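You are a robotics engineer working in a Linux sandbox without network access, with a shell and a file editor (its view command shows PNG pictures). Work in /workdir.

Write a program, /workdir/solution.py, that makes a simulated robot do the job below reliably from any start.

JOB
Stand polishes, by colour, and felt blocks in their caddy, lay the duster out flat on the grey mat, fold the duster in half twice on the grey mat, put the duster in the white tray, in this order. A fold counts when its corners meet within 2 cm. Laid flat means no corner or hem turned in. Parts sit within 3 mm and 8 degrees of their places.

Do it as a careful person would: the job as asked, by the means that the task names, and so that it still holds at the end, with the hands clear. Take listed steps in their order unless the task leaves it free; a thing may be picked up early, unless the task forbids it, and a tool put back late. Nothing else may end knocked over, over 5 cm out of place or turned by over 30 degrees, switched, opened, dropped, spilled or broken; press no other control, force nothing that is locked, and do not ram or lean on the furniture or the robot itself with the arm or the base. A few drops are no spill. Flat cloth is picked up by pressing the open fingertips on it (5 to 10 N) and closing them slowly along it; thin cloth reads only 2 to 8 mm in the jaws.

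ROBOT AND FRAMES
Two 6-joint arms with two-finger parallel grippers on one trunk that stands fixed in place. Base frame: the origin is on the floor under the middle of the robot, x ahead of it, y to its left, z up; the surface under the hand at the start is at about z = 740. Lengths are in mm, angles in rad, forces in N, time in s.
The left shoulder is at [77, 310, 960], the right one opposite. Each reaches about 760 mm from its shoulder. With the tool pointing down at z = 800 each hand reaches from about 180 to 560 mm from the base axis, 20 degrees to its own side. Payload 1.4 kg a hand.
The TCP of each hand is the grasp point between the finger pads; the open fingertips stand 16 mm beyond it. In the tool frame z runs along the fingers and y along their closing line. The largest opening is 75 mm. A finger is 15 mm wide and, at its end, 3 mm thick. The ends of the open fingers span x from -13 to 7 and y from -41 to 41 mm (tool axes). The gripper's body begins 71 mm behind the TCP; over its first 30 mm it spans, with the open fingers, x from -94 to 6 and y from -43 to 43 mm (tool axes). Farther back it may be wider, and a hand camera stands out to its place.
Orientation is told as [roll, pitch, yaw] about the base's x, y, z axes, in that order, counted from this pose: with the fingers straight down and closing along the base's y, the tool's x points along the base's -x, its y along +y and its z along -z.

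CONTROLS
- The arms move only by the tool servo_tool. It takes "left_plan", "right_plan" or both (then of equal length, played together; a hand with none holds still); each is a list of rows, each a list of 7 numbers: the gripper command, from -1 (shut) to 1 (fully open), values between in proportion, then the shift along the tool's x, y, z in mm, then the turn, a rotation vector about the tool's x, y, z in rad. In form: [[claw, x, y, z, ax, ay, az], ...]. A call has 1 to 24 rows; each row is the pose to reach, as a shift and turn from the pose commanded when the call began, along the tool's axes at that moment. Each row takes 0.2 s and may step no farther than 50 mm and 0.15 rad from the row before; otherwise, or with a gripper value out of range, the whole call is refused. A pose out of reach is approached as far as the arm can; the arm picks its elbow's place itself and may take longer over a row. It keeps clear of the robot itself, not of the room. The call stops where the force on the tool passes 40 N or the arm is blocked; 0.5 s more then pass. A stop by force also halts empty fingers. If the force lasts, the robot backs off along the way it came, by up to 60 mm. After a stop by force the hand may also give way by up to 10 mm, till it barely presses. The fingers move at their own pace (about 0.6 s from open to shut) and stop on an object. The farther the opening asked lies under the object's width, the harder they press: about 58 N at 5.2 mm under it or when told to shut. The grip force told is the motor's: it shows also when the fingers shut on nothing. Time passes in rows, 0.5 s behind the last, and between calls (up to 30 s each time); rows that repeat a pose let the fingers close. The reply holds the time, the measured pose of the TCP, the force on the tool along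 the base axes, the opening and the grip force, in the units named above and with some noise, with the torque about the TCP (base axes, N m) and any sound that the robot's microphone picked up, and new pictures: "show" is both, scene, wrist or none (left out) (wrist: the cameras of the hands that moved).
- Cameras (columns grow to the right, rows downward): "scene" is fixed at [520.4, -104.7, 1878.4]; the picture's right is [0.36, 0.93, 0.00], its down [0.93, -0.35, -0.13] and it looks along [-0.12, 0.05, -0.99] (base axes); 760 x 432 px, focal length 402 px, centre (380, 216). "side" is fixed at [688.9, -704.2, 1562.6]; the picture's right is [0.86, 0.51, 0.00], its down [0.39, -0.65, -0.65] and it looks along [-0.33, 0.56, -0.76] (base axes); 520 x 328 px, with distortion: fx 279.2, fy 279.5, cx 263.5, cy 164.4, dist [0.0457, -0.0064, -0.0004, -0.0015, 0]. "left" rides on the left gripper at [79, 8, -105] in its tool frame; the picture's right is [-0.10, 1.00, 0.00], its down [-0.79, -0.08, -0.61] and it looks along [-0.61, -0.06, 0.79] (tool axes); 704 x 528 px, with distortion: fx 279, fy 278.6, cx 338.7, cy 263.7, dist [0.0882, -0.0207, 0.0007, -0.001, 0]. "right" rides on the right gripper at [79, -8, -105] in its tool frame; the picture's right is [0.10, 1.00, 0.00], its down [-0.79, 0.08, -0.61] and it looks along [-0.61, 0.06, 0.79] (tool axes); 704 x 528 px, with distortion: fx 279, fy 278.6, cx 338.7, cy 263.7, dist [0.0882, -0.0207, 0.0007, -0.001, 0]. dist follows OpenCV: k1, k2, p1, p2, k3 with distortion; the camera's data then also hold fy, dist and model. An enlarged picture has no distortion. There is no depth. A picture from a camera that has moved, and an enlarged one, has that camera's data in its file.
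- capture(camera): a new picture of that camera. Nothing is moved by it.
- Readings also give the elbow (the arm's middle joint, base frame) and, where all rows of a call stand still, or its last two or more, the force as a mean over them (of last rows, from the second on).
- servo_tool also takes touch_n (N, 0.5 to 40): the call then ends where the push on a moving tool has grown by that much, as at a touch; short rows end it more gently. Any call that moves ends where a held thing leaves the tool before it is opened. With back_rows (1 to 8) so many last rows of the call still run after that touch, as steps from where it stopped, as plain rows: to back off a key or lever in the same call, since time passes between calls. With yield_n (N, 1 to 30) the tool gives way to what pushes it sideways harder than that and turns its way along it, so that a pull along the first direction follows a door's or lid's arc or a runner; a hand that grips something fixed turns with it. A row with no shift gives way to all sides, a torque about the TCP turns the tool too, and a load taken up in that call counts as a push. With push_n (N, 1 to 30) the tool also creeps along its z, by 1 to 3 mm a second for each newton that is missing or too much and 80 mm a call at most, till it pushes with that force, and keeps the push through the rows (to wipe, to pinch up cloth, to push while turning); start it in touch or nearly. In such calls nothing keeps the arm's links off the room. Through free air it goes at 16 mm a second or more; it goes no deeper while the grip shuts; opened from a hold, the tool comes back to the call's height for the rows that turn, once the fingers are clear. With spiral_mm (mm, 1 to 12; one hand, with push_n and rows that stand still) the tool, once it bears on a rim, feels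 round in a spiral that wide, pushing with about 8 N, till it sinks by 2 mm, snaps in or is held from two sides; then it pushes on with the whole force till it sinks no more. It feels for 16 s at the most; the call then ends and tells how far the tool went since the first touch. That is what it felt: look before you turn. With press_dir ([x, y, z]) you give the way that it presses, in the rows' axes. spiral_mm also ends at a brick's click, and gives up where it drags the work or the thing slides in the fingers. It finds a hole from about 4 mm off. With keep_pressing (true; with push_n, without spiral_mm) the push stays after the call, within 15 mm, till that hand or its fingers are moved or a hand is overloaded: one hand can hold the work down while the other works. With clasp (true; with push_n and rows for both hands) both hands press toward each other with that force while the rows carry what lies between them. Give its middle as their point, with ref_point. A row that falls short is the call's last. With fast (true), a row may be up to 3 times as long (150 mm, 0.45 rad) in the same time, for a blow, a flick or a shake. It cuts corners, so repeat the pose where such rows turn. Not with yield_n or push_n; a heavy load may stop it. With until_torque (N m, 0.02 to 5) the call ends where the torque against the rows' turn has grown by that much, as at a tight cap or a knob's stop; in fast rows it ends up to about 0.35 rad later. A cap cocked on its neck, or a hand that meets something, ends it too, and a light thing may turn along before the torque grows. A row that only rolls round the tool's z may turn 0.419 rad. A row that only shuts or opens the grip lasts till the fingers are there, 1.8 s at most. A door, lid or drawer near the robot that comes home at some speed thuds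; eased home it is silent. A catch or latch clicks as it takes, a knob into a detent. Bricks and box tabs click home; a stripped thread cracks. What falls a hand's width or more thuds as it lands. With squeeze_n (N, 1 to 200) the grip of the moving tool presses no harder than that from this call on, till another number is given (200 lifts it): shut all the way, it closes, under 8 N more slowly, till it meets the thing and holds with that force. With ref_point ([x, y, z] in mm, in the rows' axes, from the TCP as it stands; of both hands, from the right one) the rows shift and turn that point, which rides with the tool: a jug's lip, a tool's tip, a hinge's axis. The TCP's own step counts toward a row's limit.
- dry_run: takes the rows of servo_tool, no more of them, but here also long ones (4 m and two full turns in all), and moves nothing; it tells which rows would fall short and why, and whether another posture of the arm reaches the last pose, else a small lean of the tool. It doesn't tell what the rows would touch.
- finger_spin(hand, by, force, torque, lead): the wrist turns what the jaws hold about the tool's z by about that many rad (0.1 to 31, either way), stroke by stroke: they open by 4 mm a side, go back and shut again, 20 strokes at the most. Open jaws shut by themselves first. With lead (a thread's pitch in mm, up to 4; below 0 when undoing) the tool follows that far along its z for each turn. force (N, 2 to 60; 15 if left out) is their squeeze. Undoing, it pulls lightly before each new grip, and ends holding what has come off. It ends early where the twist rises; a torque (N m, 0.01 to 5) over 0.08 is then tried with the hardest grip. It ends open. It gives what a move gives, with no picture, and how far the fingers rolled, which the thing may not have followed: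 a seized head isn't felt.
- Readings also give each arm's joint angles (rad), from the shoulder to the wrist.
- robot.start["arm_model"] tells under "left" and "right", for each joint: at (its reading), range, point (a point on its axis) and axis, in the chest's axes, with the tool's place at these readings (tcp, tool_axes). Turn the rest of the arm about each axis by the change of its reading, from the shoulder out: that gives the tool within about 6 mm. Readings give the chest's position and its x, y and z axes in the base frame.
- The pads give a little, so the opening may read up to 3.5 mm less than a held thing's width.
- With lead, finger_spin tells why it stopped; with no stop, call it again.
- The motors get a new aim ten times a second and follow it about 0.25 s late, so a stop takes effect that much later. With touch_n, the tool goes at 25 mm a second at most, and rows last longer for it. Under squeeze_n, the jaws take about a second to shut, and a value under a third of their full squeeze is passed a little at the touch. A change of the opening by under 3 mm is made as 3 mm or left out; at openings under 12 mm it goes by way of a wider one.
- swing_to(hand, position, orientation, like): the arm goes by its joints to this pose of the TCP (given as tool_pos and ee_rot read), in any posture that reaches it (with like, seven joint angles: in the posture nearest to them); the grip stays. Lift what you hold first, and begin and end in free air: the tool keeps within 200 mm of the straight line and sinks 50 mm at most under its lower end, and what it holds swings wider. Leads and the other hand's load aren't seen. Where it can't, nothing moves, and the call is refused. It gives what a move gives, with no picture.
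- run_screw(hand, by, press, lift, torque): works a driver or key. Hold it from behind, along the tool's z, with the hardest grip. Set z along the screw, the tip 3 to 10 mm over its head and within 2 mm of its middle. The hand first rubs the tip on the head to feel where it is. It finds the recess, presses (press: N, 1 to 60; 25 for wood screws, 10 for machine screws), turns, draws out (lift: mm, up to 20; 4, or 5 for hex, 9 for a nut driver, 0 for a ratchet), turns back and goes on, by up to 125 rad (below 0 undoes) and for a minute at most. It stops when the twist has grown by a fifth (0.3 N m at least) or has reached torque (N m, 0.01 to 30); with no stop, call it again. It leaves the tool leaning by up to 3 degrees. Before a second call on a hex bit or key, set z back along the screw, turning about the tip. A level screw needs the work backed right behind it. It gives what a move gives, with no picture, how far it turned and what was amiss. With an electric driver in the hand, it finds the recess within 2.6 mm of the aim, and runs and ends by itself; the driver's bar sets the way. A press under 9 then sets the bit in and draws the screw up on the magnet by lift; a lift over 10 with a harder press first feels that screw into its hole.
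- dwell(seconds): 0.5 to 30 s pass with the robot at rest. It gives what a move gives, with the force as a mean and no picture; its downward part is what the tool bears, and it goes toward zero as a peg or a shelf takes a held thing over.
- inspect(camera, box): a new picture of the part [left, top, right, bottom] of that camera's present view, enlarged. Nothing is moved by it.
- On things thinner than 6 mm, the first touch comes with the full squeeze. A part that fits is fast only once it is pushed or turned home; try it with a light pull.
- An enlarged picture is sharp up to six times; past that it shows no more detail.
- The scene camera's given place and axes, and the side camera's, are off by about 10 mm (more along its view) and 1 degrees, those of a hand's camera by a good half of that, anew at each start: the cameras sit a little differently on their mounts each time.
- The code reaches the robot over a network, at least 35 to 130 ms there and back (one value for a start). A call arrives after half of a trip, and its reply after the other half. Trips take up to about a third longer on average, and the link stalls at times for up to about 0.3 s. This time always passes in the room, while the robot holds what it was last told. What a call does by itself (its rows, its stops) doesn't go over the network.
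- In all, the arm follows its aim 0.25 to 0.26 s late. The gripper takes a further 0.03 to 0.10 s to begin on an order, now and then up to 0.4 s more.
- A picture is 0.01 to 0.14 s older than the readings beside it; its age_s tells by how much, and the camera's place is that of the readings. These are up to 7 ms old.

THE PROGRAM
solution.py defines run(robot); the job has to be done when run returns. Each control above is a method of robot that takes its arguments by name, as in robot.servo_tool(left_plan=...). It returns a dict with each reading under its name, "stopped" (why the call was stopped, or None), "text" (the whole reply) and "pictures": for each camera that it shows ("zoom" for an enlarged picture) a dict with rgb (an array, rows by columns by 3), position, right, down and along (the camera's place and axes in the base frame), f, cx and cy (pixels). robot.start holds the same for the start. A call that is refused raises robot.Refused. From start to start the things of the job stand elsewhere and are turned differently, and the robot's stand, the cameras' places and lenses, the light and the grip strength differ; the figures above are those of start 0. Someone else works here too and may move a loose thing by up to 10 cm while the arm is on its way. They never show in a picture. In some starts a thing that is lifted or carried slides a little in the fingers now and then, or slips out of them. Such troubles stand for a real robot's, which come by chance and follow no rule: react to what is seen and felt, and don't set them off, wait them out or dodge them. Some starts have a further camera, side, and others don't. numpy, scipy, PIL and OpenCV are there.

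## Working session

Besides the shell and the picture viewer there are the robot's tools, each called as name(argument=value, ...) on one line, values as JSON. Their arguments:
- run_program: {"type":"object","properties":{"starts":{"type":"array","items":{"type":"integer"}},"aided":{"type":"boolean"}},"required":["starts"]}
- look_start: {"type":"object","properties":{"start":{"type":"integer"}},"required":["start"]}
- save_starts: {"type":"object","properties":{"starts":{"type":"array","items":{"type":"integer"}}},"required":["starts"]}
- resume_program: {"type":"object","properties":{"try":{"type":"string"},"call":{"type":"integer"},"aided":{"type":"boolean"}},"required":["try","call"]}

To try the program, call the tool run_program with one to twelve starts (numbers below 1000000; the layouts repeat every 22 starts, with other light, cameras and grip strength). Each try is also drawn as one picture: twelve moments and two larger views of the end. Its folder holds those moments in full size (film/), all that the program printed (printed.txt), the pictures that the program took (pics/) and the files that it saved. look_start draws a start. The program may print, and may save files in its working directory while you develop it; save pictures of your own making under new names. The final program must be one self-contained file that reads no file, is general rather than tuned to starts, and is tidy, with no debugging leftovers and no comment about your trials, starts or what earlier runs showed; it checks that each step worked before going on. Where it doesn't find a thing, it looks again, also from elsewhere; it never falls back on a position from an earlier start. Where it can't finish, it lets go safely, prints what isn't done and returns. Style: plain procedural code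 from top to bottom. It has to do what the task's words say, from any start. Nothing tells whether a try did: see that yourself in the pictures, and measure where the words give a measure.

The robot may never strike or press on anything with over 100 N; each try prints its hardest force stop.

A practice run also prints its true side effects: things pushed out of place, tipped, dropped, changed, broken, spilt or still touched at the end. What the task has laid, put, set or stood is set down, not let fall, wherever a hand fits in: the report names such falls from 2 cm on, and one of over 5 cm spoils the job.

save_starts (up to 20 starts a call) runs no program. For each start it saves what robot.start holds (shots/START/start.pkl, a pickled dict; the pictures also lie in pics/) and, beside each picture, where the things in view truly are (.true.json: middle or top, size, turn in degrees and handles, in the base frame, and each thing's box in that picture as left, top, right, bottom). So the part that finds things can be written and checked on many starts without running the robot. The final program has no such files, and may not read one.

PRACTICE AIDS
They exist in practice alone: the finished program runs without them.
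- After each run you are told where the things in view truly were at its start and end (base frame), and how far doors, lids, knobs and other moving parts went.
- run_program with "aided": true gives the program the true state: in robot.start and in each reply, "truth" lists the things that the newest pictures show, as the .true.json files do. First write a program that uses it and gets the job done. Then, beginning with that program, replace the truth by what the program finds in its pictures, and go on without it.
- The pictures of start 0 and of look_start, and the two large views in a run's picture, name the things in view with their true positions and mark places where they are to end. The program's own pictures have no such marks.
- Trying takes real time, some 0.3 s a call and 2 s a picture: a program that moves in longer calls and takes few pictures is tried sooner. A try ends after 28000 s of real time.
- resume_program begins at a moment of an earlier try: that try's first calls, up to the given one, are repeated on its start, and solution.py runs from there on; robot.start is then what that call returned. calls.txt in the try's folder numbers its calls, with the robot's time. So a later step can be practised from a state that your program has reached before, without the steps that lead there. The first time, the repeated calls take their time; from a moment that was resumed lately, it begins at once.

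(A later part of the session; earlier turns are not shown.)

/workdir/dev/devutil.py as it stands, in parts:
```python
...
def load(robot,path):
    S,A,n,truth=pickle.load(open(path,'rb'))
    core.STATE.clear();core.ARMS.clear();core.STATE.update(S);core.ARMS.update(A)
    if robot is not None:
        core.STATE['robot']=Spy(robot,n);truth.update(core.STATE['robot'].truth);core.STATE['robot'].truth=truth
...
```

```bash
cd /workdir/dev; cat src/80_folding.py src/85_tray.py e7.py
```

```text
# ---------------------------------------------------------------- folding

def fold_once(cloth, inset):
    """Pinch both ends of the middle line, let the halves hang together and lay them down.

    The half whose hem bulges goes beneath, so that it shows along the open side and
    can be pinched there for the second fold. Gives the side that is open (1 near,
    -1 far), or None if a hand got no cloth.
    """
    sides = cloth["sides"]
    way = 1 if bulges(sides[1]).mean() > bulges(sides[3]).mean() else -1
    across = unit(cloth["corners"][2:].mean(0) - cloth["corners"][:2].mean(0))
    trailing = way * left_of(across)
    shift = STATE["mat"][:2, 3] + [50 if way > 0 else -125, 0] - cloth["middle"]
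    descent = [(230, 163), (215, 143), (175, 128), (115, 98), (60, 53), (25, 23), (0, 10)]
    for stretch in (1.0, 0.9, 0.8):
        paths = {}
        for hand, side, offset in (("right", sides[0], TUNE["r1"]), ("left", sides[2], TUNE["l1"])):
            inward = -SIDE[hand] * across
            start = point_of(side, (side[0] + side[-1]) / 2 + offset * trailing) + inset * inward
            down = [at(start + shift + trailing * stretch * left, MAT_Z + high) for left, high in descent]
            up = [at(start, 800), at(start, 860), (at(start, 905) + down[0]) / 2]
            paths[hand] = [nearest_workable(hand, at(start, CLOTH_Z), heading(inward), 0.35, 36),
                           *(nearest_workable(hand, spot, heading(inward), 0.35, 30, trailing, lean)
                             for spot, lean in zip(up + down, [0.1] * 3 + [0.4] * 7))]
        if whole(paths):
            return way if lay_over(cloth, paths, 36, [PINCH_FORCE], 15) else None
    raise Unfinished("the duster lies out of reach")


def lay_over(cloth, paths, opening, forces, speed):
    if not pinch(cloth, {hand: path[0] for hand, path in paths.items()}, opening, forces):
        return False
    move({hand: path[1:] for hand, path in paths.items()}, speed)
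    let_go(*paths)
    return True


def turn_strip(cloth, way):
    """Slide the once-folded duster round by a quarter turn, its open side to the right."""
    middle = STATE["mat"][:2, 3]
    along = unit(cloth["corners"][2:].mean(0) - cloth["corners"][:2].mean(0))
    turn = (way + 1) * np.pi / 2 - heading(along)
    shift = np.array([middle[0] - 15, np.clip(-10, middle[1] - 95, middle[1] + 95)]) - cloth["middle"]
    choices = []
    for hand in HANDS:
        lever = SIDE[hand] * (120 * along - way * 50 * left_of(along))
        spots = [cloth["middle"] + shift * [min(1, 2.5 * part), part ** 3] + rot(UP * turn * part)[:2, :2] @ lever
                 for part in np.linspace(0, 1, 9)]
        paths = [(swing, sliding_path(hand, spots, swing)) for swing in (0, 0.4, -0.4, 0.8, -0.8, 1.2)]
        choices.append([(swing, path) for swing, path in paths if whole({hand: path})])

    def merit(pair):
        apart = min(gap_between_arms({hand: path[k] for hand, (_, path) in zip(HANDS, pair)}, 0) for k in (6, 8))
        return min(apart, 70) - 12 * sum(abs(swing) for swing, _ in pair)

    if not all(choices):
        raise Unfinished("the folded duster lies out of reach")
    stroke({hand: path for hand, (_, path) in zip(HANDS, max(itertools.product(*choices), key=merit))})


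def fold_again(cloth, inset):
    """Pinch the strip at the middle of its open side and of its crease, let it hang and lay it toward the robot."""
    sides = cloth["sides"]
    ahead = unit(sides[0][-1] - sides[0][0])
    hem, crease = (sides[0][0] + sides[0][-1]) / 2, (sides[2][0] + sides[2][-1]) / 2
    shift = np.array([STATE["mat"][0, 3] + TUNE["end"] - cloth["middle"][0], 0])
    descent = [(190, 150), (175, 138), (137, 120), (91, 87), (49, 52), (19, 22), (0, 11)]
    paths = {}
    for hand, side, mark, depth, tilt in (("left", sides[2], 0.7 * hem + 0.3 * crease + TUNE["l2"] * ahead, TUNE["ci"], 0.7),
                                          ("right", sides[0], hem + TUNE["r2"] * ahead, TUNE["oi"], 0.3)):
        inward = -SIDE[hand] * left_of(ahead)
        start = side[np.argsort(np.abs((side - mark) @ ahead))[:7]].mean(0) + (depth + inset) * inward
        down = [at(start + shift + ahead * left, MAT_Z + high) for left, high in descent]
        up = [at(start, 795), at(0.7 * start + 0.3 * down[0][:2], 850)]
        paths[hand] = [nearest_workable(hand, at(start, CLOTH_Z + (hand == "left")), heading(inward), tilt, TUNE["op"]),
                       *(nearest_workable(hand, spot, heading(inward), tilt, 0, ahead, lean)
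                         for spot, lean in zip(up + down, [0, 0.1, 0.2, 0.2, 0.25] + [0.3] * 4))]
    if not whole(paths):
        raise Unfinished("the folded duster lies out of reach")
    return lay_over(cloth, paths, TUNE["op"], [TUNE["fc"], PINCH_FORCE], 12)


TUNE = dict(gap=115, ti=0, tf=9, sf=1, deep=24, tl=1.3, r1=2, l1=2, r2=5, l2=12, ci=7, oi=10, op=44, fc=10, end=-125)


# ---------------------------------------------------------------- into the tray

TRAY_HALF = 105.0
TRAY_RIM_Z = 765.0
STACK_Z = 747.0
SLIDE_OPENING = 60.0
CREASE_OPENING = 28.0


def find_tray(view):
    """The middle and turn of the white tray in a scene view; or None."""
    middle, step = STATE["mat"][:2, 3], 2.0
    points = plan_grid(middle + [-200, -640], middle + [360, -60], TRAY_RIM_Z - 4, step)
    plan, seen = from_above(view, log_colours(view), points)
    pale = plan.min(-1)
    for lift in (0.55, 0.4, 0.7):
        mask = (seen & (pale > np.median(pale[seen]) + lift)).astype(np.uint8)
        for contour in cv2.findContours(mask, cv2.RETR_EXTERNAL, cv2.CHAIN_APPROX_NONE)[0]:
            place, size, turn = cv2.minAreaRect(points[contour[:, 0, 1], contour[:, 0, 0], :2].astype(np.float32))
            if np.abs(np.array(size) - 2 * TRAY_HALF).max() < 14:
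                return {"middle": np.array(place), "yaw": wrapped(np.radians(turn), np.pi / 2)}
    return None


def see_tray():
    middle = STATE["mat"][:2, 3]
    for _ in range(3):
        tray = find_tray(scene_view(middle + [-200, -640], middle + [360, -60], TRAY_RIM_Z))
        if tray:
            return tray
    raise Unfinished("the tray is not to be seen")


def in_tray(points, tray, margin=0):
    return np.abs((points - tray["middle"]) @ rot(UP * tray["yaw"])[:2, :2]).max() < TRAY_HALF - margin


def last_crease(cloth, inward):
    """The side of the folded duster whose inward normal is nearest to a direction."""
    return max(cloth["sides"], key=lambda side: middle_of(side)[1] @ inward)


def turning_path(hand, middle, shift, turn, swing):
    """Poses for open fingertips that shift and turn the folded duster under them."""
    lever = 25 * unit(ARMS[hand]["points"][0, :2] - middle - shift)
    yaw = bearing_to(hand, middle + shift) + swing
    return [nearest_workable(hand, at(middle + shift * part + rot(UP * turn * (part - 1))[:2, :2] @ lever, STACK_Z),
                             yaw + turn * (part - 1), 0.35, SLIDE_OPENING) for part in np.linspace(0, 1, 7)]


def bring_to_rim(tray):
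    """Slide the folded duster to the tray's left rim, its last crease leading."""
    way, inward = direction(tray["yaw"] + np.pi / 2), direction(0)
    for _ in range(6):
        cloth = see_duster()
        inward = middle_of(last_crease(cloth, inward))[1]
        turn = wrapped(heading(way) - heading(inward), 2 * np.pi)
        shift = tray["middle"] + way * (TRAY_HALF + TUNE["gap"]) - cloth["middle"]
        log_slide(turn, shift)
        if abs(turn) < 0.14 and abs(shift @ left_of(way)) < 9 and -22 < shift @ way < 16:
            return cloth
        wishes = [(0, turn), (-0.1, turn), (0, turn / 2)] if turn > 0.6 else [(1, turn), (0.6, turn), (0.5, 0)]
        for (share, angle), hand, swing in itertools.product(wishes, HANDS[::-1], (0, 0.3, -0.3, 0.6)):
            path = turning_path(hand, cloth["middle"], share * shift, angle, swing + angle / 2 * (turn > 0.6))
            if whole({hand: path}):
                stroke({hand: path}, SLIDE_OPENING, PINCH_FORCE)
                inward = direction(heading(inward) + 0.85 * angle)
                break
    raise Unfinished("the folded duster could not be slid to the tray")


def draw_into_tray(cloth, tray, opening):
    """Pinch the folded duster behind its last crease, draw it low over the rim and spread the pinch out again."""
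    way = direction(tray["yaw"] + np.pi / 2)
    edge, inward = middle_of(last_crease(cloth, way))
    end = opening / 2 - 82
    spots = [at(edge + (opening / 2 + TUNE["ti"]) * inward, STACK_Z), at(edge + 15 * way, MAT_Z + 55),
             *(at(tray["middle"] + way * far, MAT_Z + high)
               for far, high in ((140, 95), (75, 95), (40, 72), (0, 55), (end + 10, 42), (end, 24), (end, 9)))]
    path = [nearest_workable("right", spot, tray["yaw"], 0.68, opening, way, 0.1) for spot in spots]
    if not whole({"right": path}):
        raise Unfinished("the tray is out of reach")
    if pinch(cloth, {"right": path[0]}, opening, [TUNE["tf"]]):
        log_hang()
        move({"right": path[1:4]}, 9)
        log_hang()
        move({"right": path[4:]}, 9)
        log_hang()
        follow({"right": [pressing("right", path[-1], 2)]}, 8)
        let_go("right", opening=opening - 8)
import core
from core import *
from devutil import *
import pickle,traceback
I=lambda x:np.round(x).astype(int).tolist()
REC={}
def tb(): STATE['robot'].capture(camera='scene');return corners()
def spread(): e=corners()[:,:2];return max(np.linalg.norm(a-b) for a in e for b in e)
def cal(robot):
    begin(robot)
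    for h in HANDS: set_up_arm(h)
    park(*HANDS);calibrate_scene_camera()
    for h in HANDS: calibrate_arm(h)
    save('cal')
def pic(name,d,r=None,c=None):
    v=d['view'];c=(d['outline'].min(0)+d['outline'].max(0))/2 if c is None else c;r=r or np.ptp(d['outline'],axis=0).max()/2+20;s=r/130
    im,ok=from_above(v,v['rgb'],plan_grid(c-r,c+r-.01,744,s));im=(im*ok[...,None])[...,::-1].copy()
    for p in corners(): cv2.circle(im,tuple(np.round((p[:2]-c+r)[::-1]/s).astype(int).tolist()),2,(255,0,0),-1)
    SN[0]+=1;cv2.imwrite('s%02d_%s.png'%(SN[0],name),im)
def log_cloth(d,steps):
    c=d['corners'];log('L',steps[-1:],'A %.3f'%(d['area']/9e4),I(np.linalg.norm(c-np.roll(c,-1,0),axis=1)),I(bluntness(d)),I(d['middle']-STATE['mat'][:2,3]),STATE['robot'].truth['duster']['lies_open'])
    if steps: pic('L'+steps[-1],d,240,STATE['mat'][:2,3] if steps[-1]!='lift' else d['middle']);save('lay%d'%len(steps))
def log_press(tools): REC['tip']={h:(apply(where(h),[7,0,16])-apply(T,[7,0,16]))[:2] for h,T in tools.items()}
def log_pinch(tools): log('W',[(h[0],width(h),I(REC['tip'][h]),round(float(np.arccos(-T[2,2])),2)) for h,T in tools.items()])
def log_hang(): z=tb();log('hang',I(z-z.mean(0)),I(z[:,2].min()-742),width('right'))
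for f in (log,log_cloth,log_press,log_pinch,log_hang): setattr(core,f.__name__,f)
def keep(name,d):
    REC[name]=dict(view=d['view'],outline=d['outline'],c=d['corners'],true=corners(),m=STATE['mat'][:2,3]);pickle.dump(REC,open('rec.pkl','wb'));pic(name,d);save(name)
def guarded(f):
    def run(robot):
        try: f(robot)
        except Exception: log('EXC',traceback.format_exc()[-250:].replace('\n','|'))
    return run
def true_tray():
    t=STATE['robot'].truth['white tray'];return to_w(t['top'])[:2],wrapped(np.radians(t['yaw'])+yaw_of(STATE['mat']),np.pi/2)
def step1():
    for n in range(3):
        d=lay_out();keep('laid',d);way=fold_once(d,8+3*n)
        if way: break
    d=see_duster();e=corners()[:,:2];log('F1',way,I([e[0]-e[3],e[1]-e[2]]));keep('fold1',d)
    turn_strip(d,way);d=see_duster();keep('turned',d)
def step2():
    for n in range(3):
        d=see_duster();c0=corners()[:,:2];ax=unit(d['sides'][0][-1]-d['sides'][0][0]);A=np.array([ax,left_of(ax)]).T;ix=[3,0,2,1]
        if fold_again(d,2*n): break
    d=see_duster();e=corners()[:,:2];log('F2 B-T',I(np.array([c0[3]-c0[0],c0[2]-c0[1]])@A),'rel',I((e-e.mean(0))[ix]@A),'max %.1f'%spread());keep('fold2',d)
def step3():
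    for n in range(2):
        d=see_duster();tray=see_tray();t=true_tray();log('tray err',I(tray['middle']-t[0]),I(np.degrees(tray['yaw']-t[1])))
        carry_to_tray(d,tray);d=see_duster();e=corners();t2=true_tray();R=rot(UP*t2[1])[:2,:2];o=(d['outline']-t2[0])@R
        log('TR max %.1f'%spread(),I((e-e.mean(0))[[3,0,2,1],:2]@R[:,::-1]*[-1,1]),'z',I(e[:,2]-744),'box',I([o.min(0),o.max(0)]),'moved',I(t2[0]-t[0]));keep('tray',d)
        if in_tray(d['middle'],tray): break
```

```bash
cd /workdir/dev; cat e8.py e9.py; cat lg.sh sh1.sh; cat ../solution.py
```

```text
from e7 import *
IX=[3,0,2,1]
def ssnap(name,c,r=130,z=790):
    R=STATE['robot']
    if 'sidep' not in STATE: STATE['sidep']=R.capture(camera='side')['pictures']['side']
    p=STATE['sidep'];v=dict(p,pose=camera_pose(p))
    u=project(v,at(c,z));w=r*v['f']/np.linalg.norm(at(c,z)-v['pose'][:3,3])
    im=R.inspect(camera='side',box=[int(max(0,u[0]-w*1.25)),int(max(0,u[1]-w)),int(u[0]+w*1.25),int(u[1]+w)])['pictures']['zoom']['rgb']
    SN[0]+=1;cv2.imwrite('s%02d_%s.png'%(SN[0],name),cv2.resize(im[...,::-1],(440,352),interpolation=cv2.INTER_AREA))
def zs(name,hand,w=150):
    a=ARMS[hand];k='wc'+hand
    if k not in STATE: STATE[k]=hand_view(hand)
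    u=project(STATE[k],[0,0,25],a['mount'])
    r=STATE['robot'].inspect(camera=hand,box=[int(u[0]-w*1.33),int(max(0,u[1]-w*1.3)),int(u[0]+w*1.33),int(min(527,u[1]+w*.7))])
    SN[0]+=1;im=r['pictures']['zoom']['rgb'][...,::-1]
    cv2.imwrite('s%02d_%s.png'%(SN[0],name),cv2.resize(np.clip((im/255.)**.75*255,0,255).astype('uint8'),(400,300),interpolation=cv2.INTER_AREA))
def tips(): return {h:apply(where(h),[0,0,16]) for h in HANDS}
def stage(name,A,pics=''):
    e=tb()[IX];t=tips();o=t['right'].copy();o[2]=742;A3=np.eye(3);A3[:2,:2]=A
    log(name,I((e-o)@A3),'zR',I(t['right'][2]-742),'L',I((t['left']-t['right'])@A3),'W',width('left'),width('right'),'max %.0f'%spread())
    if 's' in pics: ssnap(name,(t['left'][:2]+t['right'][:2])/2+A[:,0]*30)
    if 'l' in pics: zs(name+'L','left')
    if 'r' in pics: zs(name+'R','right')
def plan2(cloth,r2=0,l2=0,share=1,ci=7,oi=10,op=44,opl=44,tl=.7,tr=.3,**k):
    sides=cloth['sides'];ahead=unit(sides[0][-1]-sides[0][0]);hem,crease=(sides[0][0]+sides[0][-1])/2,(sides[2][0]+sides[2][-1])/2;G={};S={}
    for hand,side,mark,depth,tilt,o in (('left',sides[2],(1-share)*hem+share*crease+l2*ahead,ci,tl,opl),('right',sides[0],hem+r2*ahead,oi,tr,op)):
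        inward=-SIDE[hand]*left_of(ahead);S[hand]=(point_of(side,mark)+depth*inward,inward,tilt)
        G[hand]=nearest_workable(hand,at(S[hand][0],CLOTH_Z+(hand=='left')),heading(inward),tilt,o)
    return G,S,ahead
def spots2(S,ahead,shift,marks,pull=0):
    return {h:[nearest_workable(h,at(s+shift+ahead*a-inw*pull,MAT_Z+z),heading(inw),t,0,ahead,l) for a,z,l in marks] for h,(s,inw,t) in S.items()}
def brief(name,A):
    e=tb()[IX];t=tips();r=(e-e.mean(0))[:,:2]@A
    log(name,I(r),'z',I(e[:,2]-742),'zR',I(t['right'][2]-742),I(t['left'][2]-742),'L',I((t['left']-t['right'])[:2]@A),'W',width('left'),width('right'),'max %.0f'%spread())
def lab2(pics=True,**k):
    d=see_duster();G,S,ax=plan2(d,**k);A=np.array([ax,left_of(ax)]).T;op={'left':k.get('opl',44),'right':k.get('op',44)}
    shift=np.array([STATE['mat'][0,3]-50-d['middle'][0],0])
    hover(G,44);set_jaws(op);press_down(G,[k.get('fl',10),k.get('fr',7)]);stage('press',A);set_jaws({h:0 for h in G},9);stage('shut',A,'lr'*pics)
    move({h:[shifted(T,UP*15)] for h,T in G.items()},10)
    move(spots2(S,ax,0*shift,[(0,53,0),(20,108,.1)]),12)
    move(spots2(S,ax,shift,[(170,150,.2)]),12);stage('hang',A,'lr'*pics)
    move(spots2(S,ax,shift,[(160,138,.2),(130,120,.25),(91,87,.3),(49,52,.3),(19,22,.3),(0,11,.3)]),12);brief('z11',A)
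    move(spots2(S,ax,shift,[(-8,4,.3),(-25,4,.3)]),8);brief('z4',A)
    move(spots2(S,ax,shift,[(-30,4,.7),(-50,4,.7)]),8);brief('z4 l.7',A)
    move(spots2(S,ax,shift,[(-55,1,.7),(-75,1,.7)]),8);brief('z1 l.7',A)
    let_go(*HANDS);d=see_duster();pic('end',d);brief('end',A)
def spots3(S,ahead,shift,marks,pull=0):
    return {h:[nearest_workable2(h,at(s+shift+ahead*m[0]-inw*pull,MAT_Z+m[1]),heading(inw),t,ahead,m[2] if h=='right' else m[3]) for m in marks] for h,(s,inw,t) in S.items()}
def nearest_workable2(hand,spot,yaw,tilt,toward,lean):
    for angle,change in sorted(itertools.product(np.arange(-.6,1.5,.1),np.arange(-.2,.41,.1)),key=lambda o:abs(o[0]-lean)+2*abs(o[1])):
        tool=leaned(tip_pose(spot,yaw,tilt+change),spot,toward,angle)
        if workable(hand,[tool],0): return tool
def lab3(variants,**k):
    d=see_duster();G,S,ax=plan2(d,**k);A=np.array([ax,left_of(ax)]).T;op={'left':k.get('opl',44),'right':k.get('op',44)}
    shift=np.array([STATE['mat'][0,3]-25-d['middle'][0],0])
    hover(G,44);set_jaws(op);press_down(G,[k.get('fl',10),k.get('fr',7)]);stage('press',A);set_jaws({h:0 for h in G},9);stage('shut',A)
    move({h:[shifted(T,UP*15)] for h,T in G.items()},10)
    move(spots2(S,ax,0*shift,[(0,53,0),(20,108,.1)]),12)
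    for n,(lr,ll,drag,pics) in enumerate(variants):
        move(spots3(S,ax,shift,[(150+drag,165,.3,.3),(150+drag,155,lr,ll)]),12);stage('hang',A,'r'*pics)
        move(spots3(S,ax,shift,[(145+drag,135,lr,ll),(118+drag*.7,112,lr,ll),(75+drag*.3,85,lr,ll),(40,55,min(lr,1.1),min(ll,1.1))]),12);brief('mid',A)
        if pics: zs('mid','right');ssnap('mid',tips()['right'][:2]+[50,60])
        move(spots3(S,ax,shift,[(17,28,min(lr,.8),min(ll,.8)),(3,11,min(lr,.5),min(ll,.5))]),10);brief('DOWN %s'%[lr,ll,drag],A)
        if n<len(variants)-1: move(spots3(S,ax,shift,[(40,70,.3,.3),(110,135,.3,.3)]),14)
    let_go(*HANDS);d=see_duster();pic('end',d);brief('end',A)
def scoop_pose(hand,spot,inward,lean,opening,flip=1,tilt=0):
    tool=leaned(tool_pose([0,0,0],heading(flip*left_of(inward)),tilt),np.zeros(3),inward,lean)
    edges=[apply(tool,[tip_point(tilt)[0],s*(opening/2+3),TIP_REACH]) for s in (1,-1)]
    return shifted(tool,spot-min(edges,key=lambda e:e[2]))
def scoop(d,lean=.75,op=30,deep=22,pin=False,force=3,flip=1,look=True,frac=.5,tilt=0):
    side=d['sides'][3];edge=point_of(side,side[0]*(1-frac)+side[-1]*frac);inw=left_of(unit(side[-1]-side[0]));A=np.array([inw,left_of(inw)]).T;h='right'
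    P=lambda a,z=0,o=op:scoop_pose(h,at(edge+inw*a,MAT_Z+z),inw,lean,o,flip,tilt)
    log('scoop ok',[workable(h,[P(a)],op) for a in (-12,deep)])
    if pin:
        T=nearest_workable('left',at(edge+inw*95+left_of(inw)*15,CLOTH_Z+5),heading(-left_of(inw)),.6,0);hover({'left':T},0);press_down({'left':T},[5])
    c0=tb()[IX];hover({h:P(-12)},op);press_down({h:P(-12)},[force])
    follow({h:[pressing(h,P(deep),force)]},5);c1=tb()[IX];log('pushed',I((c1-c0)[:,:2]@A),'tip',I((where(h)[:3,3]-P(deep)[:3,3])))
    if look: zs('in',h,120);ssnap('in',edge,70,750)
    os_=np.linspace(op,0,9)[1:];play({h:[pressing(h,P(deep,max(0,5-o/3),max(o,4)),force*.5) for o in os_]+[pressing(h,P(deep,5,4),0)]*2},{h:[*os_,0,0]})
    if look: zs('shut',h,120)
    if pin: withdraw('left')
    move({h:[P(deep,25,4)]},8);log('scooped',width(h),I((tb()[IX]-c0)[:,:2]@A))
    return P,A,edge,inw
def log_scoop(T): log('scoop',I(where('right')[:3,3]-T[:3,3]),width('right'))
core.log_scoop=log_scoop
def slot(tag):
    import os
    for k in range(99):
        try: os.close(os.open('/workdir/dev/q/%s_%d'%(tag,k),os.O_CREAT|os.O_EXCL));return k
        except FileExistsError: pass
        except OSError: return int(np.random.default_rng().integers(99))
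def record(name,c,r=190,**k):
    v=scene_view(c-r,c+r);tb();REC[name]=dict(view=v,true=corners(),m=STATE['mat'][:2,3],tools={h:where(h) for h in HANDS},W={h:width(h) for h in HANDS},**k);pickle.dump(REC,open('rec.pkl','wb'))
def spots4(S,ahead,shift,marks,dz=0):
    return {h:[nearest_workable(h,at(s+shift+ahead*m[0],MAT_Z+m[1]+(h=='left')*dz*min(1,m[1]/100)),heading(inw),t,0,ahead,m[2] if h=='right' else m[3]) for m in marks] for h,(s,inw,t) in S.items()}
def lab4(variants,**k):
    d=see_duster();G,S,ax=plan2(d,**k);A=np.array([ax,left_of(ax)]).T;op={'left':k.get('opl',44),'right':k.get('op',44)};c0=tb()[IX][:,:2]@A
    shift=np.array([STATE['mat'][0,3]-25-d['middle'][0],0])
    hover(G,44);set_jaws(op);press_down(G,[k.get('fl',10),k.get('fr',7)]);set_jaws({h:0 for h in G},int(max(op.values())/4.5))
    move({h:[shifted(T,UP*15)] for h,T in G.items()},10);record('pinch2',d['middle'],ax=ax,S=S,cs=d['corners'])
    move(spots2(S,ax,0*shift,[(0,53,0),(20,108,.1)]),12)
    for n,(lr,ll,drag,dz) in enumerate(variants):
        move(spots4(S,ax,shift,[(150+drag,165,.3,.3)],dz),12)
        if n==0:
            e=tb()[IX];t=tips();v=e-t['right'];log('P',k,'TB0',I([c0[1]-c0[0],c0[3]-c0[2]]),'len',I(np.linalg.norm(v,axis=1)),'lat',I(v[:,:2]@A[:,1]),'W',width('left'),width('right'))
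        move(spots4(S,ax,shift,[(150+drag,155,lr,ll),(145+drag,135,lr,ll),(118+drag*.7,112,lr,ll),(75+drag*.3,85,lr,ll),(40,55,min(lr,1.1),min(ll,1.1)),(17,28,min(lr,.8),min(ll,.8)),(3,11,min(lr,.5),min(ll,.5))],dz),12)
        record('down%d'%n,d['middle']+shift+ax*75,130,p=(lr,ll,drag,dz));e=corners()[IX]
        log('D',lr,ll,drag,dz,I((e-e.mean(0))[:,:2]@A),'max %.0f'%spread())
        if n<len(variants)-1: move(spots4(S,ax,shift,[(40,70,.3,.3),(110,135,.3,.3)],dz),14)
    let_go(*HANDS);d=see_duster();keep('fold2',d);log('F2 max %.0f'%spread())
def step3():
    for n in range(2):
        d=see_duster();tray=see_tray();t=true_tray()
        carry_to_tray(d,tray);d=see_duster();e=corners();t2=true_tray();R=rot(UP*t2[1])[:2,:2];o=(d['outline']-t2[0])@R
        log('TR',TUNE['tl'],'max %.1f'%spread(),I((e-e.mean(0))[IX,:2]@R),'z',I(e[:,2]-744),'box',I([o.min(0),o.max(0)]),'moved',I(t2[0]-t[0]));keep('tray',d)
        if in_tray(d['middle'],tray): break
def log_hang(): z=tb();log('hang',I(z[IX,2]-742),width('right'))
core.log_hang=log_hang
def log_slide(turn,shift): log('SL',round(turn,2),I(shift),'max %.1f'%spread())
core.log_slide=log_slide
def step3():
    tray=see_tray();t=true_tray();d=bring_to_rim(tray);keep('staged',d)
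    for n in range(2):
        draw_into_tray(d,tray,6+3*n);d=see_duster();e=corners();t2=true_tray();R=rot(UP*(t2[1]+np.pi/2))[:2,:2];o=(d['outline']-t2[0])@R
        log('TR max %.1f'%spread(),I((e-e.mean(0))[IX,:2]@R),'z',I(e[:,2]-744),'box',I([o.min(0),o.max(0)]),'moved',I(t2[0]-t[0]));keep('tray',d)
        if in_tray(d['middle'],tray): break
def log_hang():
    e=tb();w=direction(true_tray()[1]+np.pi/2);log('at',I((e-e.mean(0))[IX,:2]@np.array([w,left_of(w)]).T),'max %.0f'%spread(),width('right'))
    if REC.get('pics'): zs('t','right',170)
core.log_hang=log_hang
def step4(op):
    tray=see_tray();t=true_tray();d=see_duster()
    for n in range(2):
        draw_into_tray(d,tray,op+4*n);d=see_duster();e=corners();t2=true_tray();R=rot(UP*(t2[1]+np.pi/2))[:2,:2];o=(d['outline']-t2[0])@R
        log('TR max %.1f'%spread(),I((e-e.mean(0))[IX,:2]@R),'z',I(e[:,2]-744),'box',I([o.min(0),o.max(0)]),'moved',I(t2[0]-t[0]));keep('tray',d)
        if in_tray(d['middle'],tray): break
from e8 import *
def rel(A,name=''):
    e=tb()[IX];t=true_tray();log(name,I((e-e.mean(0))[:,:2]@A),'z',I(e[:,2]-742),'max %.0f'%spread(),'W',width('right'),'tray',I((t[0]-REC['t0'])@A))
def tray_end():
    d=see_duster();e=corners();t2=true_tray();R=rot(UP*(t2[1]+np.pi/2))[:2,:2];o=(d['outline']-t2[0])@R
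    log('TR max %.1f'%spread(),I((e-e.mean(0))[IX,:2]@R),'z',I(e[IX,2]-744),'box',I([o.min(0),o.max(0)]),'moved',I(t2[0]-REC['t0']));keep('tray',d)
def wide(op=58,ti=0,H=88,tf=9,pics=True,lean=.1,end=-22,tilt=.68):
    tray=see_tray();REC['t0']=true_tray()[0];cloth=see_duster();h='right'
    way=direction(tray['yaw']+np.pi/2);A=np.array([way,left_of(way)]).T;edge,inward=middle_of(last_crease(cloth,way));rel(A,'0')
    P=lambda far,z,l=lean,o=0:nearest_workable(h,at(tray['middle']+way*far,MAT_Z+z),tray['yaw'],tilt,o,way,l)
    g=edge+(op/2+ti)*inward;f0=(g-tray['middle'])@way
    G=nearest_workable(h,at(g,STACK_Z),tray['yaw'],tilt,op,way,0)
    if not pinch(cloth,{h:G},op,[tf]): return
    move({h:[P(f0,50),P(f0+5,H)]},9);rel(A,'up')
    if pics: ssnap('up',g,110,770)
    move({h:[P(75,H)]},9);rel(A,'over')
    if pics: ssnap('over',tray['middle']+way*90,110,770)
    move({h:[P(40,H-15),P(0,50),P(end+5,30),P(end,10,0)]},9);rel(A,'down')
    if pics: ssnap('down',tray['middle'],110,760)
    os_=np.linspace(0,op-4,12)[1:]
    follow({h:[pressing(h,P(end,7,0),4)]},8)
    play({h:[pressing(h,P(end-o/2,7,0,o),4) for o in os_]},{h:list(os_)});rel(A,'open')
    withdraw(h);tray_end()
    if pics: ssnap('end',tray['middle'],110,760)
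def under(spot,head,lean,op,tilt=0):
    return scoop_pose('right',spot,direction(head),lean,op,-1,tilt)
def low_scoop(lean=1.1,skew=.5,op=40,deep=28,force=2,H=88,pics=True,endlean=.6,end=-58):
    tray=see_tray();REC['t0']=true_tray()[0];cloth=see_duster();h='right'
    way=direction(tray['yaw']+np.pi/2);A=np.array([way,left_of(way)]).T;edge,inward=middle_of(last_crease(cloth,way));rel(A,'0')
    head=heading(way)-skew;hd=direction(head);c0=tb().mean(0)
    S=lambda a,z=0,o=op,l=lean:under(at(edge+inward*deep/2+hd*(a-deep/2)/np.cos(skew),MAT_Z+z),head,l,o)
    log('ok',[workable(h,[S(a)],op) for a in (-15,deep)])
    hover({h:S(-15)},op);press_down({h:S(-15)},[force])
    follow({h:[pressing(h,S(deep),force)]},5);log('pushed',I((tb().mean(0)-c0)[:2]@A),'tip',I(where(h)[:3,3]-S(deep)[:3,3]))
    if pics: zs('in',h,120)
    os_=np.linspace(op,0,9)[1:];play({h:[S(deep,max(1,8-o/3),max(o,4)) for o in os_]+[S(deep,8,4)]*2},{h:[*os_,0,0]})
    if pics: zs('shut',h,120)
    f0=(edge-tray['middle'])@way+deep
    def P(far,z,l=lean,o=4):
        for s in (skew,skew+.2,skew+.4,skew+.6):
            T=under(at(tray['middle']+way*far,MAT_Z+z),heading(way)-s,l,o)
            if workable(h,[T],o): return T
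        log('unreach',far,z);return T
    move({h:[P(f0,40),P(f0-10,H)]},9);rel(A,'up')
    if pics: zs('up',h,200)
    move({h:[P(70,H)]},10);rel(A,'over')
    if pics: ssnap('over',tray['middle']+way*90,110,770)
    move({h:[P(25,H-15),P(-25,50,.9),P(end,28,.75),P(end,8,endlean)]},9);rel(A,'down')
    if pics: ssnap('down',tray['middle'],110,760)
    set_jaws({h:26},3);T=where(h);move({h:[shifted(T,at(-way*18,8)),shifted(T,at(-way*32,30))]},7)
    withdraw(h);tray_end()
    if pics: ssnap('end',tray['middle'],110,760)
def inner_pose(spot,inward,o,lean,tilt=.68):
    tool=leaned(tool_pose([0,0,0],heading(inward)-np.pi/2,tilt),np.zeros(3),inward,lean)
    return shifted(tool,spot-apply(tool,[7,o/2,TIP_REACH]))
def gather(edge,inward,d=38,gap_=14,hh=4,force=7,pics=True,maxlean=.4):
    h='right';op=d+gap_;spot=at(edge+inward*d,MAT_Z+hh)
    G=lambda o:inner_pose(spot,inward,o,min(maxlean,np.arcsin(min(1,hh/max(o,1)))))
    log('ok',workable(h,[G(op)],op),workable(h,[G(6)],6))
    hover({h:G(op)},op);press_down({h:G(op)},[force]);log('tip',I(where(h)[:3,3]-G(op)[:3,3]))
    if pics: zs('press',h,130)
    os_=np.linspace(op,0,int(op/4)+1)[1:];k=len(os_)*2//3
    play({h:[pressing(h,G(max(o,6)),force) for o in os_[:k]]},{h:list(os_[:k])})
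    if pics: zs('half',h,130)
    play({h:[pressing(h,G(max(o,6)),force) for o in [*os_[k:],0]]},{h:[*os_[k:],0]});log('tip',I(where(h)[:3,3]-G(6)[:3,3]),width(h))
    if pics: zs('shut',h,130)
    return G(6)
def clamp_in(H=88,pics=True,end=-50,lean=.4,**k):
    tray=see_tray();REC['t0']=true_tray()[0];cloth=see_duster();h='right'
    way=direction(tray['yaw']+np.pi/2);A=np.array([way,left_of(way)]).T;edge,inward=middle_of(last_crease(cloth,way));rel(A,'0')
    G=gather(edge,inward,pics=pics,**k);rel(A,'shut');f0=(G[:2,3]-tray['middle'])@way
    P=lambda far,z,l=lean,o=6:inner_pose(at(tray['middle']+way*far,MAT_Z+z),way,o,l)
    move({h:[shifted(G,UP*15),P(f0+5,50),P(f0+10,H)]},9);rel(A,'up')
    if pics: zs('up',h,200)
    move({h:[P(70,H)]},10);rel(A,'over')
    if pics: ssnap('over',tray['middle']+way*90,110,770)
    move({h:[P(25,H-15),P(-25,50),P(end,28),P(end,10,.2)]},9);rel(A,'down')
    if pics: ssnap('down',tray['middle'],110,760)
    os_=np.linspace(0,38,8)[1:];play({h:[P(end,10,.2,o) for o in os_]},{h:list(os_)})
    withdraw(h);tray_end()
    if pics: ssnap('end',tray['middle'],110,760)
def pinchlab(h,variants,side=0,op=36):
    d=see_duster();s=d['sides'][side];inw=left_of(unit(s[-1]-s[0]))
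    for n,(lean,force,frac,pics) in enumerate(variants):
        spot=at(point_of(s,s[0]*(1-frac)+s[-1]*frac)+inw*11,CLOTH_Z);T=leaned(tip_pose(spot,heading(inw),.35),spot,left_of(inw),lean)
        if n==0: hover({h:T},op)
        press_down({h:T},[force]);W=where(h);e=gap(T,W);F=STATE['reply'][h+'_force']
        if pics: zs('p%d'%n,h,70)
        set_jaws({h:0},8);w=width(h);e2=gap(T,where(h))
        if pics: zs('s%d'%n,h,70)
        move({h:[shifted(T,UP*15)]},10);log(lean,force,frac,'off',I(e[:3]),'roll',round(float(np.degrees(W[2,1]-T[2,1])),1),'F',F[2],'off2',I(e2[:3]),'W',w,width(h))
        follow({h:[pressing(h,T,4)]},8);set_jaws({h:op},5);move({h:[shifted(T,UP*25)]},15)
def log_stroke(paths): REC.setdefault('lag',[]).append(max(np.linalg.norm(where(h)[:2,3]-p[-1][:2,3]) for h,p in paths.items()))
core.log_stroke=log_stroke
def wrec(name,h,**k):
    v=hand_view(h);REC[name+h[0]]=dict(view=v,tool=where(h),true=tb(),W=width(h),**k)
    return v
def rowlab(offs,op=36,tilt=.35,F=7,wide=56):
    d=see_duster();sides=d['sides'];across=unit(d['corners'][2:].mean(0)-d['corners'][:2].mean(0));tr=left_of(across)
    pair={'right':[1,2],'left':[0,3]}
    for n,o in enumerate(offs):
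        e=tb()[:,:2];G={}
        for h,s in (('right',sides[0]),('left',sides[2])):
            inw=-SIDE[h]*across;G[h]=nearest_workable(h,at(point_of(s,e[pair[h]].mean(0)+o*tr)+9*inw,CLOTH_Z),heading(inw),tilt,op)
        if n==0: hover(G,op);log('vis-true',[round(float(((s[0]+s[-1])/2-e[pair[h]].mean(0))@tr),1) for h,s in (('right',sides[0]),('left',sides[2]))])
        else: set_jaws({h:op for h in G})
        press_down(G,[F]);e=tb()[:,:2];t0={h:apply(where(h),[7,0,16])[:2] for h in G};ro={h:np.degrees(where(h)[2,1]) for h in G}
        for h in G: wrec('p%d'%n,h)
        set_jaws({h:0 for h in G},8);w0={h:width(h) for h in G};move({h:[shifted(T,UP*15)] for h,T in G.items()},10)
        for h in G: wrec('u%d'%n,h)
        e1=corners()[:,:2];t={h:apply(where(h),[7,0,16])[:2] for h in G}
        log(o,*[(h[0],'aim',I((t0[h]-e[pair[h]].mean(0))@tr),'roll',round(ro[h],1),'len',I(np.linalg.norm(e1[pair[h]]-t[h],axis=1)),w0[h],width(h)) for h in G])
        follow({h:[pressing(h,T,4)] for h,T in G.items()},8);set_jaws({h:wide for h in G},8);move({h:[shifted(T,UP*22)] for h,T in G.items()},12)
    pickle.dump(REC,open('rec.pkl','wb'));withdraw(*HANDS);pic('end',see_duster())
def study(rng,rows):
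    pair={'right':[1,2],'left':[0,3]};out=[]
    for n,k in enumerate(rows):
        e=tb()[:,:2];across=unit(e[[0,3]].mean(0)-e[[1,2]].mean(0));G={};P={}
        for h in HANDS:
            a,b=e[pair[h]];inw=-SIDE[h]*across;p=P[h]=dict(h=h,n=n,k=k,F=float(rng.choice([2.5,4.5,7])),op=float(rng.choice([26,36,48])),ease=int(rng.integers(2)),L0=np.linalg.norm(a-b))
            spot=a+(b-a)*k/24+inw*(11+(6 if h=='left' else -8)*np.sin(np.pi*k/24)**2)
            G[h]=nearest_workable(h,at(spot,CLOTH_Z),heading(inw),rng.choice([0,0,.35]),p['op'])
        G={h:T for h,T in G.items() if T is not None}
        if not G: continue
        if n==0: hover(G,36)
        set_jaws({h:P[h]['op'] for h in G});press_down(G,[P[h]['F'] for h in G])
        for h,T in G.items():
            a,b=e[pair[h]];P[h].update(tilt=float(np.arccos(-T[2,2])),ph=(apply(where(h),[7,0,16])[:2]-a)@unit(b-a)/P[h]['L0']*300-k*12.5,Fz=STATE['reply'][h+'_force'][2],roll=float(where(h)[2,1]))
        s=np.linspace(0,1,10)[1:]
        play({h:[pressing(h,T,P[h]['F']*(1-P[h]['ease']*.7*x)) for x in [*s,1,1,1]] for h,T in G.items()},{h:[*(P[h]['op']*(1-s)),0,0,0] for h in G})
        for h in G: P[h]['W0']=width(h)
        move({h:[shifted(T,UP*15)] for h,T in G.items()},10);e=tb()[:,:2]
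        for h in G:
            t=apply(where(h),[7,0,16])[:2];l=np.linalg.norm(e[pair[h]]-t,axis=1);P[h].update(W=width(h),dl=(l-np.array([k,24-k])/24*P[h]['L0']).tolist());out.append(P[h])
        pickle.dump(out,open('study.pkl','wb'))
        follow({h:[pressing(h,T,2.5)] for h,T in G.items()},8);set_jaws({h:P[h]['op']+10 for h in G},7);move({h:[shifted(T,UP*25)] for h,T in G.items()},12)
    withdraw(*HANDS);pic('end',see_duster())
# usage: lg.sh run-prefix grep-regex [max lines each]
cd /workdir; for d in $(ls -d runs/$1* | sort -V); do echo "== ${d#runs/}  warn:$(grep -c 'reach\|blocked' $d/dev.txt)"; grep -v "\] call \|saved" $d/dev.txt | grep -E "$2" | head -${3:-12} | sed 's/^\[[0-9]* //; s/, /,/g' | cut -c1-170; done
# usage: sh1.sh n cols [w h]: log and pictures of the newest n runs
cd /workdir; ds=$(ls runs | sort -V | tail -$1); date +%H:%M
for d in $ds; do echo == $d; grep -vE "saved|${5:-zzz}" runs/$d/dev.txt | cut -d']' -f2- | cut -c1-170; tail -3 runs/$d/printed.txt | cut -c1-200; done; cd dev; rm -f ../out/a.png; python3 - $2 ${3:-360} ${4:-270} "${6:-.}" $ds <<'P'
import sys,glob,re
from mont import *
W,H=int(sys.argv[2]),int(sys.argv[3])
fs=[f for r in sys.argv[5:] for f in sorted(glob.glob('/workdir/runs/'+r+'/s[0-9]*.png')) if re.search(sys.argv[4],f.split('/')[-1])]
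def fit(i): s=min(W/i.shape[1],H/i.shape[0]);return cv2.resize(i,None,fx=s,fy=s,interpolation=cv2.INTER_AREA)
if fs: mont([fit(cv2.imread(f)) for f in fs],int(sys.argv[1]),'/workdir/out/a.png',1,[f.split('/')[-2].split('start')[1]+' '+f.split('/')[-1][4:-4] for f in fs])
P
import sys,os; sys.path.insert(0,'/workdir/dev')
from e9 import *
@guarded
def run(robot):
    if robot.start['time_s']>1: load(robot,'/workdir/runs/084_start2/laid.pkl');LIMIT[0]=900;study(np.random.default_rng(99),[12,8]);return
    k=slot('b92');cal(robot);LIMIT[0]=900;keep('laid',lay_out());log('lag',I(REC.get('lag',[])))
    study(np.random.default_rng(k),[12,8,16,4,20,10,14,6,18,12,8,16])
```

```bash
cd /workdir/dev; cat devutil.py; python3 - <<'P'
import json,glob
d=json.load(open(sorted(glob.glob('/workdir/shots/3/pics/*scene*.true.json'))[0]))
t=d if isinstance(d,list) else d.get('things',d)
for x in (t if isinstance(t,list) else t.items()):
    s=json.dumps(x)
    if 'duster' in s or 'tray' in s: print(s[:900])
P
ls /workdir/runs | tail -30; tail -25 /workdir/runs/083*/printed.txt | cut -c1-400
```

```text
import pickle,numpy as np,core,cv2,time
np.set_printoptions(linewidth=200,suppress=True,precision=1)
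LIMIT=[1e9]
class Spy:
    """Counts calls, keeps the newest truth, and logs."""
    def __init__(s,robot,n=0): s.r=robot;s.n=n;s.start=robot.start;s.Refused=robot.Refused;s.truth={};s.keep(robot.start);s.f=open('dev.txt','a');s.t=robot.start.get('time_s',0)
    def keep(s,r):
        seen=set()
        for t in r.get('truth') or []:
            k=t['name']+('2' if t['name'] in seen else '');seen.add(t['name']);s.truth[k]=t
    def __getattr__(s,name):
        def f(**kw):
            if s.t>LIMIT[0]: LIMIT[0]=1e9;raise core.Unfinished('dev time limit')
            r=getattr(s.r,name)(**kw);s.n+=1;s.keep(r);s.t=r.get('time_s',s.t)
            if r.get('stopped') or 'out of reach' in r['text'] or 'sound' in r['text']:
                log('call',s.n,name,'stopped:',r.get('stopped'),[l for l in r['text'].split('\n') if 'reach' in l or 'sound' in l])
            return r
        return f
def log(*a):
    s=core.STATE.get('robot')
    with open('dev.txt','a') as f: print('[%s %.0f]'%(getattr(s,'n','-'),getattr(s,'t',0)),*a,file=f)
def begin(robot):
    core.STATE.clear();core.ARMS.clear()
    core.STATE.update(robot=Spy(robot),reply=robot.start)
def save(name):
    S={k:v for k,v in core.STATE.items() if k!='robot'}
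    pickle.dump((S,core.ARMS,core.STATE['robot'].n,core.STATE['robot'].truth),open(name+'.pkl','wb'));log('saved',name)
def load(robot,path):
    S,A,n,truth=pickle.load(open(path,'rb'))
    core.STATE.clear();core.ARMS.clear();core.STATE.update(S);core.ARMS.update(A)
    if robot is not None:
        core.STATE['robot']=Spy(robot,n);truth.update(core.STATE['robot'].truth);core.STATE['robot'].truth=truth
def to_w(p):
    """true base frame -> the program's mat frame"""
    m=core.STATE['robot'].truth['grey mat']
    return core.apply(core.STATE['mat'],np.array(p,float)-m['top'])
def tool_text(h):
    r=core.STATE['reply'];T=core.where(h)
    return '%s tip %s w %.1f F %s lag %s'%(h,core.apply(T,[0,0,16]),core.width(h),np.array(r[h+'_force']),core.gap(core.ARMS[h]['command'],core.read_pose(h))[:3])
SN=[0]
def snap(name,low=None,high=None,hand=None):
    m=core.STATE['mat'][:2,3]
    low=m+[-270,-560] if low is None else np.array(low);high=m+[260,240] if high is None else np.array(high)
    v=core.scene_view(low,high)
    im=core.from_above(v,v['rgb'],core.plan_grid(low,high,742,1.3))[0]
    SN[0]+=1;cv2.imwrite('s%02d_%s.png'%(SN[0],name),im[...,::-1])
    d=core.STATE['robot'].truth.get('duster')
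    if d: log(name,'corners',(to_w(d['own_corners'])-[m[0],m[1],742]).round().astype(int).tolist(),d['top_z'],d['lies_open'])
def wsnap(name,hand):
    v=core.hand_view(hand);SN[0]+=1;cv2.imwrite('s%02d_%s.png'%(SN[0],name),v['rgb'][:408,44:660,::-1])
def corners(): return to_w(core.STATE['robot'].truth['duster']['own_corners'])
{"name": "duster", "centre": [388.0, -279.0, 740.0], "corners": [[533.0, -125.0, 742.0], [237.0, -125.0, 720.0], [238.0, -426.0, 728.0], [538.0, -427.0, 741.0]], "top_z": 743.0, "own_corners": [[237.0, -125.0, 720.0], [238.0, -426.0, 728.0], [538.0, -427.0, 741.0], [533.0, -125.0, 742.0]], "lies_open": 1.0, "box": [253, 89, 354, 205]}
{"name": "white tray", "top": [687.0, -272.0, 744.0], "size": [200.0, 200.0], "yaw": -82.0}
081_start9
082_start9
083_start9
084_start0
084_start1
084_start10
084_start12
084_start17
084_start2
084_start21
084_start3
084_start4
084_start5
084_start7
084_start9
085_start1
086_start5
087_start5
088_start7
089_start2
090_start2
091_start2
092_start1
092_start10
092_start12
092_start21
092_start3
092_start4
092_start5
092_start9
```

```bash
cd /workdir; for d in runs/07[2-9]* runs/08[0-3]*; do echo "== $d"; grep -E "DOWN|F2|hang |shut |press |TR " $d/dev.txt | cut -d']' -f2- | sed 's/, /,/g' | cut -c1-150 | head -8; done | head -70
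```

```text
== runs/072_start9
 press [[-150,-3,1],[-151,-7,6],[147,0,1],[145,0,3]] zR 3 L [14,126,3] W 44.3 43.9 max 298
 shut [[-131,-3,1],[-135,-8,6],[135,-9,1],[137,-2,3]] zR 3 L [18,124,3] W 1.9 5.5 max 272
== runs/073_start9
 press [[-145,-3,1],[-146,-8,6],[152,3,1],[150,3,3]] zR 3 L [6,125,3] W 44.3 43.9 max 299
 shut [[-130,-2,1],[-135,-3,6],[138,-9,1],[137,-8,3]] zR 3 L [9,123,3] W 1.9 3.6 max 273
 hang [[-6,-7,16],[-12,-14,17],[19,-4,15],[19,-11,25]] zR 153 L [5,119,2] W 1.9 3.4 max 33
== runs/074_start9
 press [[-146,-2,1],[-147,-7,6],[151,1,1],[149,0,3]] zR 3 L [7,124,3] W 44.3 43.9 max 298
 shut [[-129,1,1],[-134,-1,6],[134,2,1],[137,2,2]] zR 3 L [11,123,3] W 1.9 2.9 max 271
 hang [[-7,-5,22],[-15,-7,24],[3,8,20],[19,-4,33]] zR 160 L [5,119,3] W 1.9 2.7 max 34
 DOWN [0.3,0.3,0] [[2,3],[-11,-8],[6,5],[3,-1]] z [1,1,1,3] zR 15 19 L [6,118] W 1.9 2.7 max 22
 hang [[5,-4,22],[0,-8,20],[12,7,22],[14,-6,40]] zR 156 L [3,123,6] W 1.9 2.7 max 19
 DOWN [1.2,0.3,0] [[-1,4],[-5,-7],[9,7],[-3,-5]] z [2,1,1,5] zR 14 20 L [5,119] W 1.9 2.7 max 21
 hang [[9,-7,22],[1,-17,21],[21,13,25],[29,-1,39]] zR 156 L [2,119,0] W 1.9 2.7 max 36
 DOWN [1.2,1.2,0] [[-1,-4],[-6,-13],[8,13],[-1,4]] z [3,1,1,5] zR 15 14 L [2,118] W 1.7 2.7 max 30
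== runs/075_start9
 hang [[2,-42,30],[-13,-44,30],[25,-37,33],[23,-43,42]] zR 164 L [-417,496,76] W 29.4 6.7 max 38
 hang [[65,-55,1],[53,-68,1],[72,-45,1],[62,-51,6]] zR 168 L [-348,524,74] W 0.0 0.0 max 30
== runs/076_start9
 TR 1.3 max 18.9 [[2,0],[-2,-8],[8,8],[-7,0]] z [-1,5,-1,0] box [[-264,150],[-102,303]] moved [0,0]
 hang [74,65,75,93] 3.8
 TR 1.3 max 41.1 [[-1,-6],[-4,-21],[10,18],[-5,9]] z [2,7,3,5] box [[-80,-87],[77,86]] moved [0,0]
== runs/077_start9
 TR max 20.0 [[4,1],[-1,-6],[7,8],[-10,-3]] z [-3,3,-1,-1] box [[130,-66],[293,86]] moved [0,0]
 TR max 20.2 [[3,1],[-1,-6],[7,8],[-10,-3]] z [-3,3,-1,-1] box [[116,-66],[287,91]] moved [0,0]
== runs/078_start9
 TR max 20.1 [[1,-4],[8,-5],[2,10],[-11,-2]] z [32,6,6,4] box [[-34,-67],[97,88]] moved [3,-31]
== runs/079_start9
 TR max 47.9 [[10,2],[10,-7],[12,12],[-32,-7]] z [1,4,4,4] box [[-57,-79],[94,74]] moved [2,-32]
== runs/080_start9
 TR max 52.5 [[11,1],[10,-8],[14,11],[-36,-4]] z [36,30,37,6] box [[-43,-84],[123,75]] moved [0,0]
== runs/081_start9
 shut [[1,1],[-3,-6],[7,9],[-5,-5]] z [1,-1,-1,5] max 18 W 52.1 tray [0,0]
 TR max 17.8 [[1,1],[-3,-6],[7,9],[-5,-5]] z [-1,-3,-3,3] box [[148,-71],[306,87]] moved [1,-1]
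== runs/082_start9
== runs/083_start9
 shut [[2,2],[-1,-6],[8,10],[-9,-5]] z [0,-1,-1,4] max 23 W 3.4 tray [0,0]
 TR max 22.6 [[1,-2],[-2,-11],[4,11],[-3,3]] z [3,1,3,6] box [[-73,-82],[84,85]] moved [1,-1]
```

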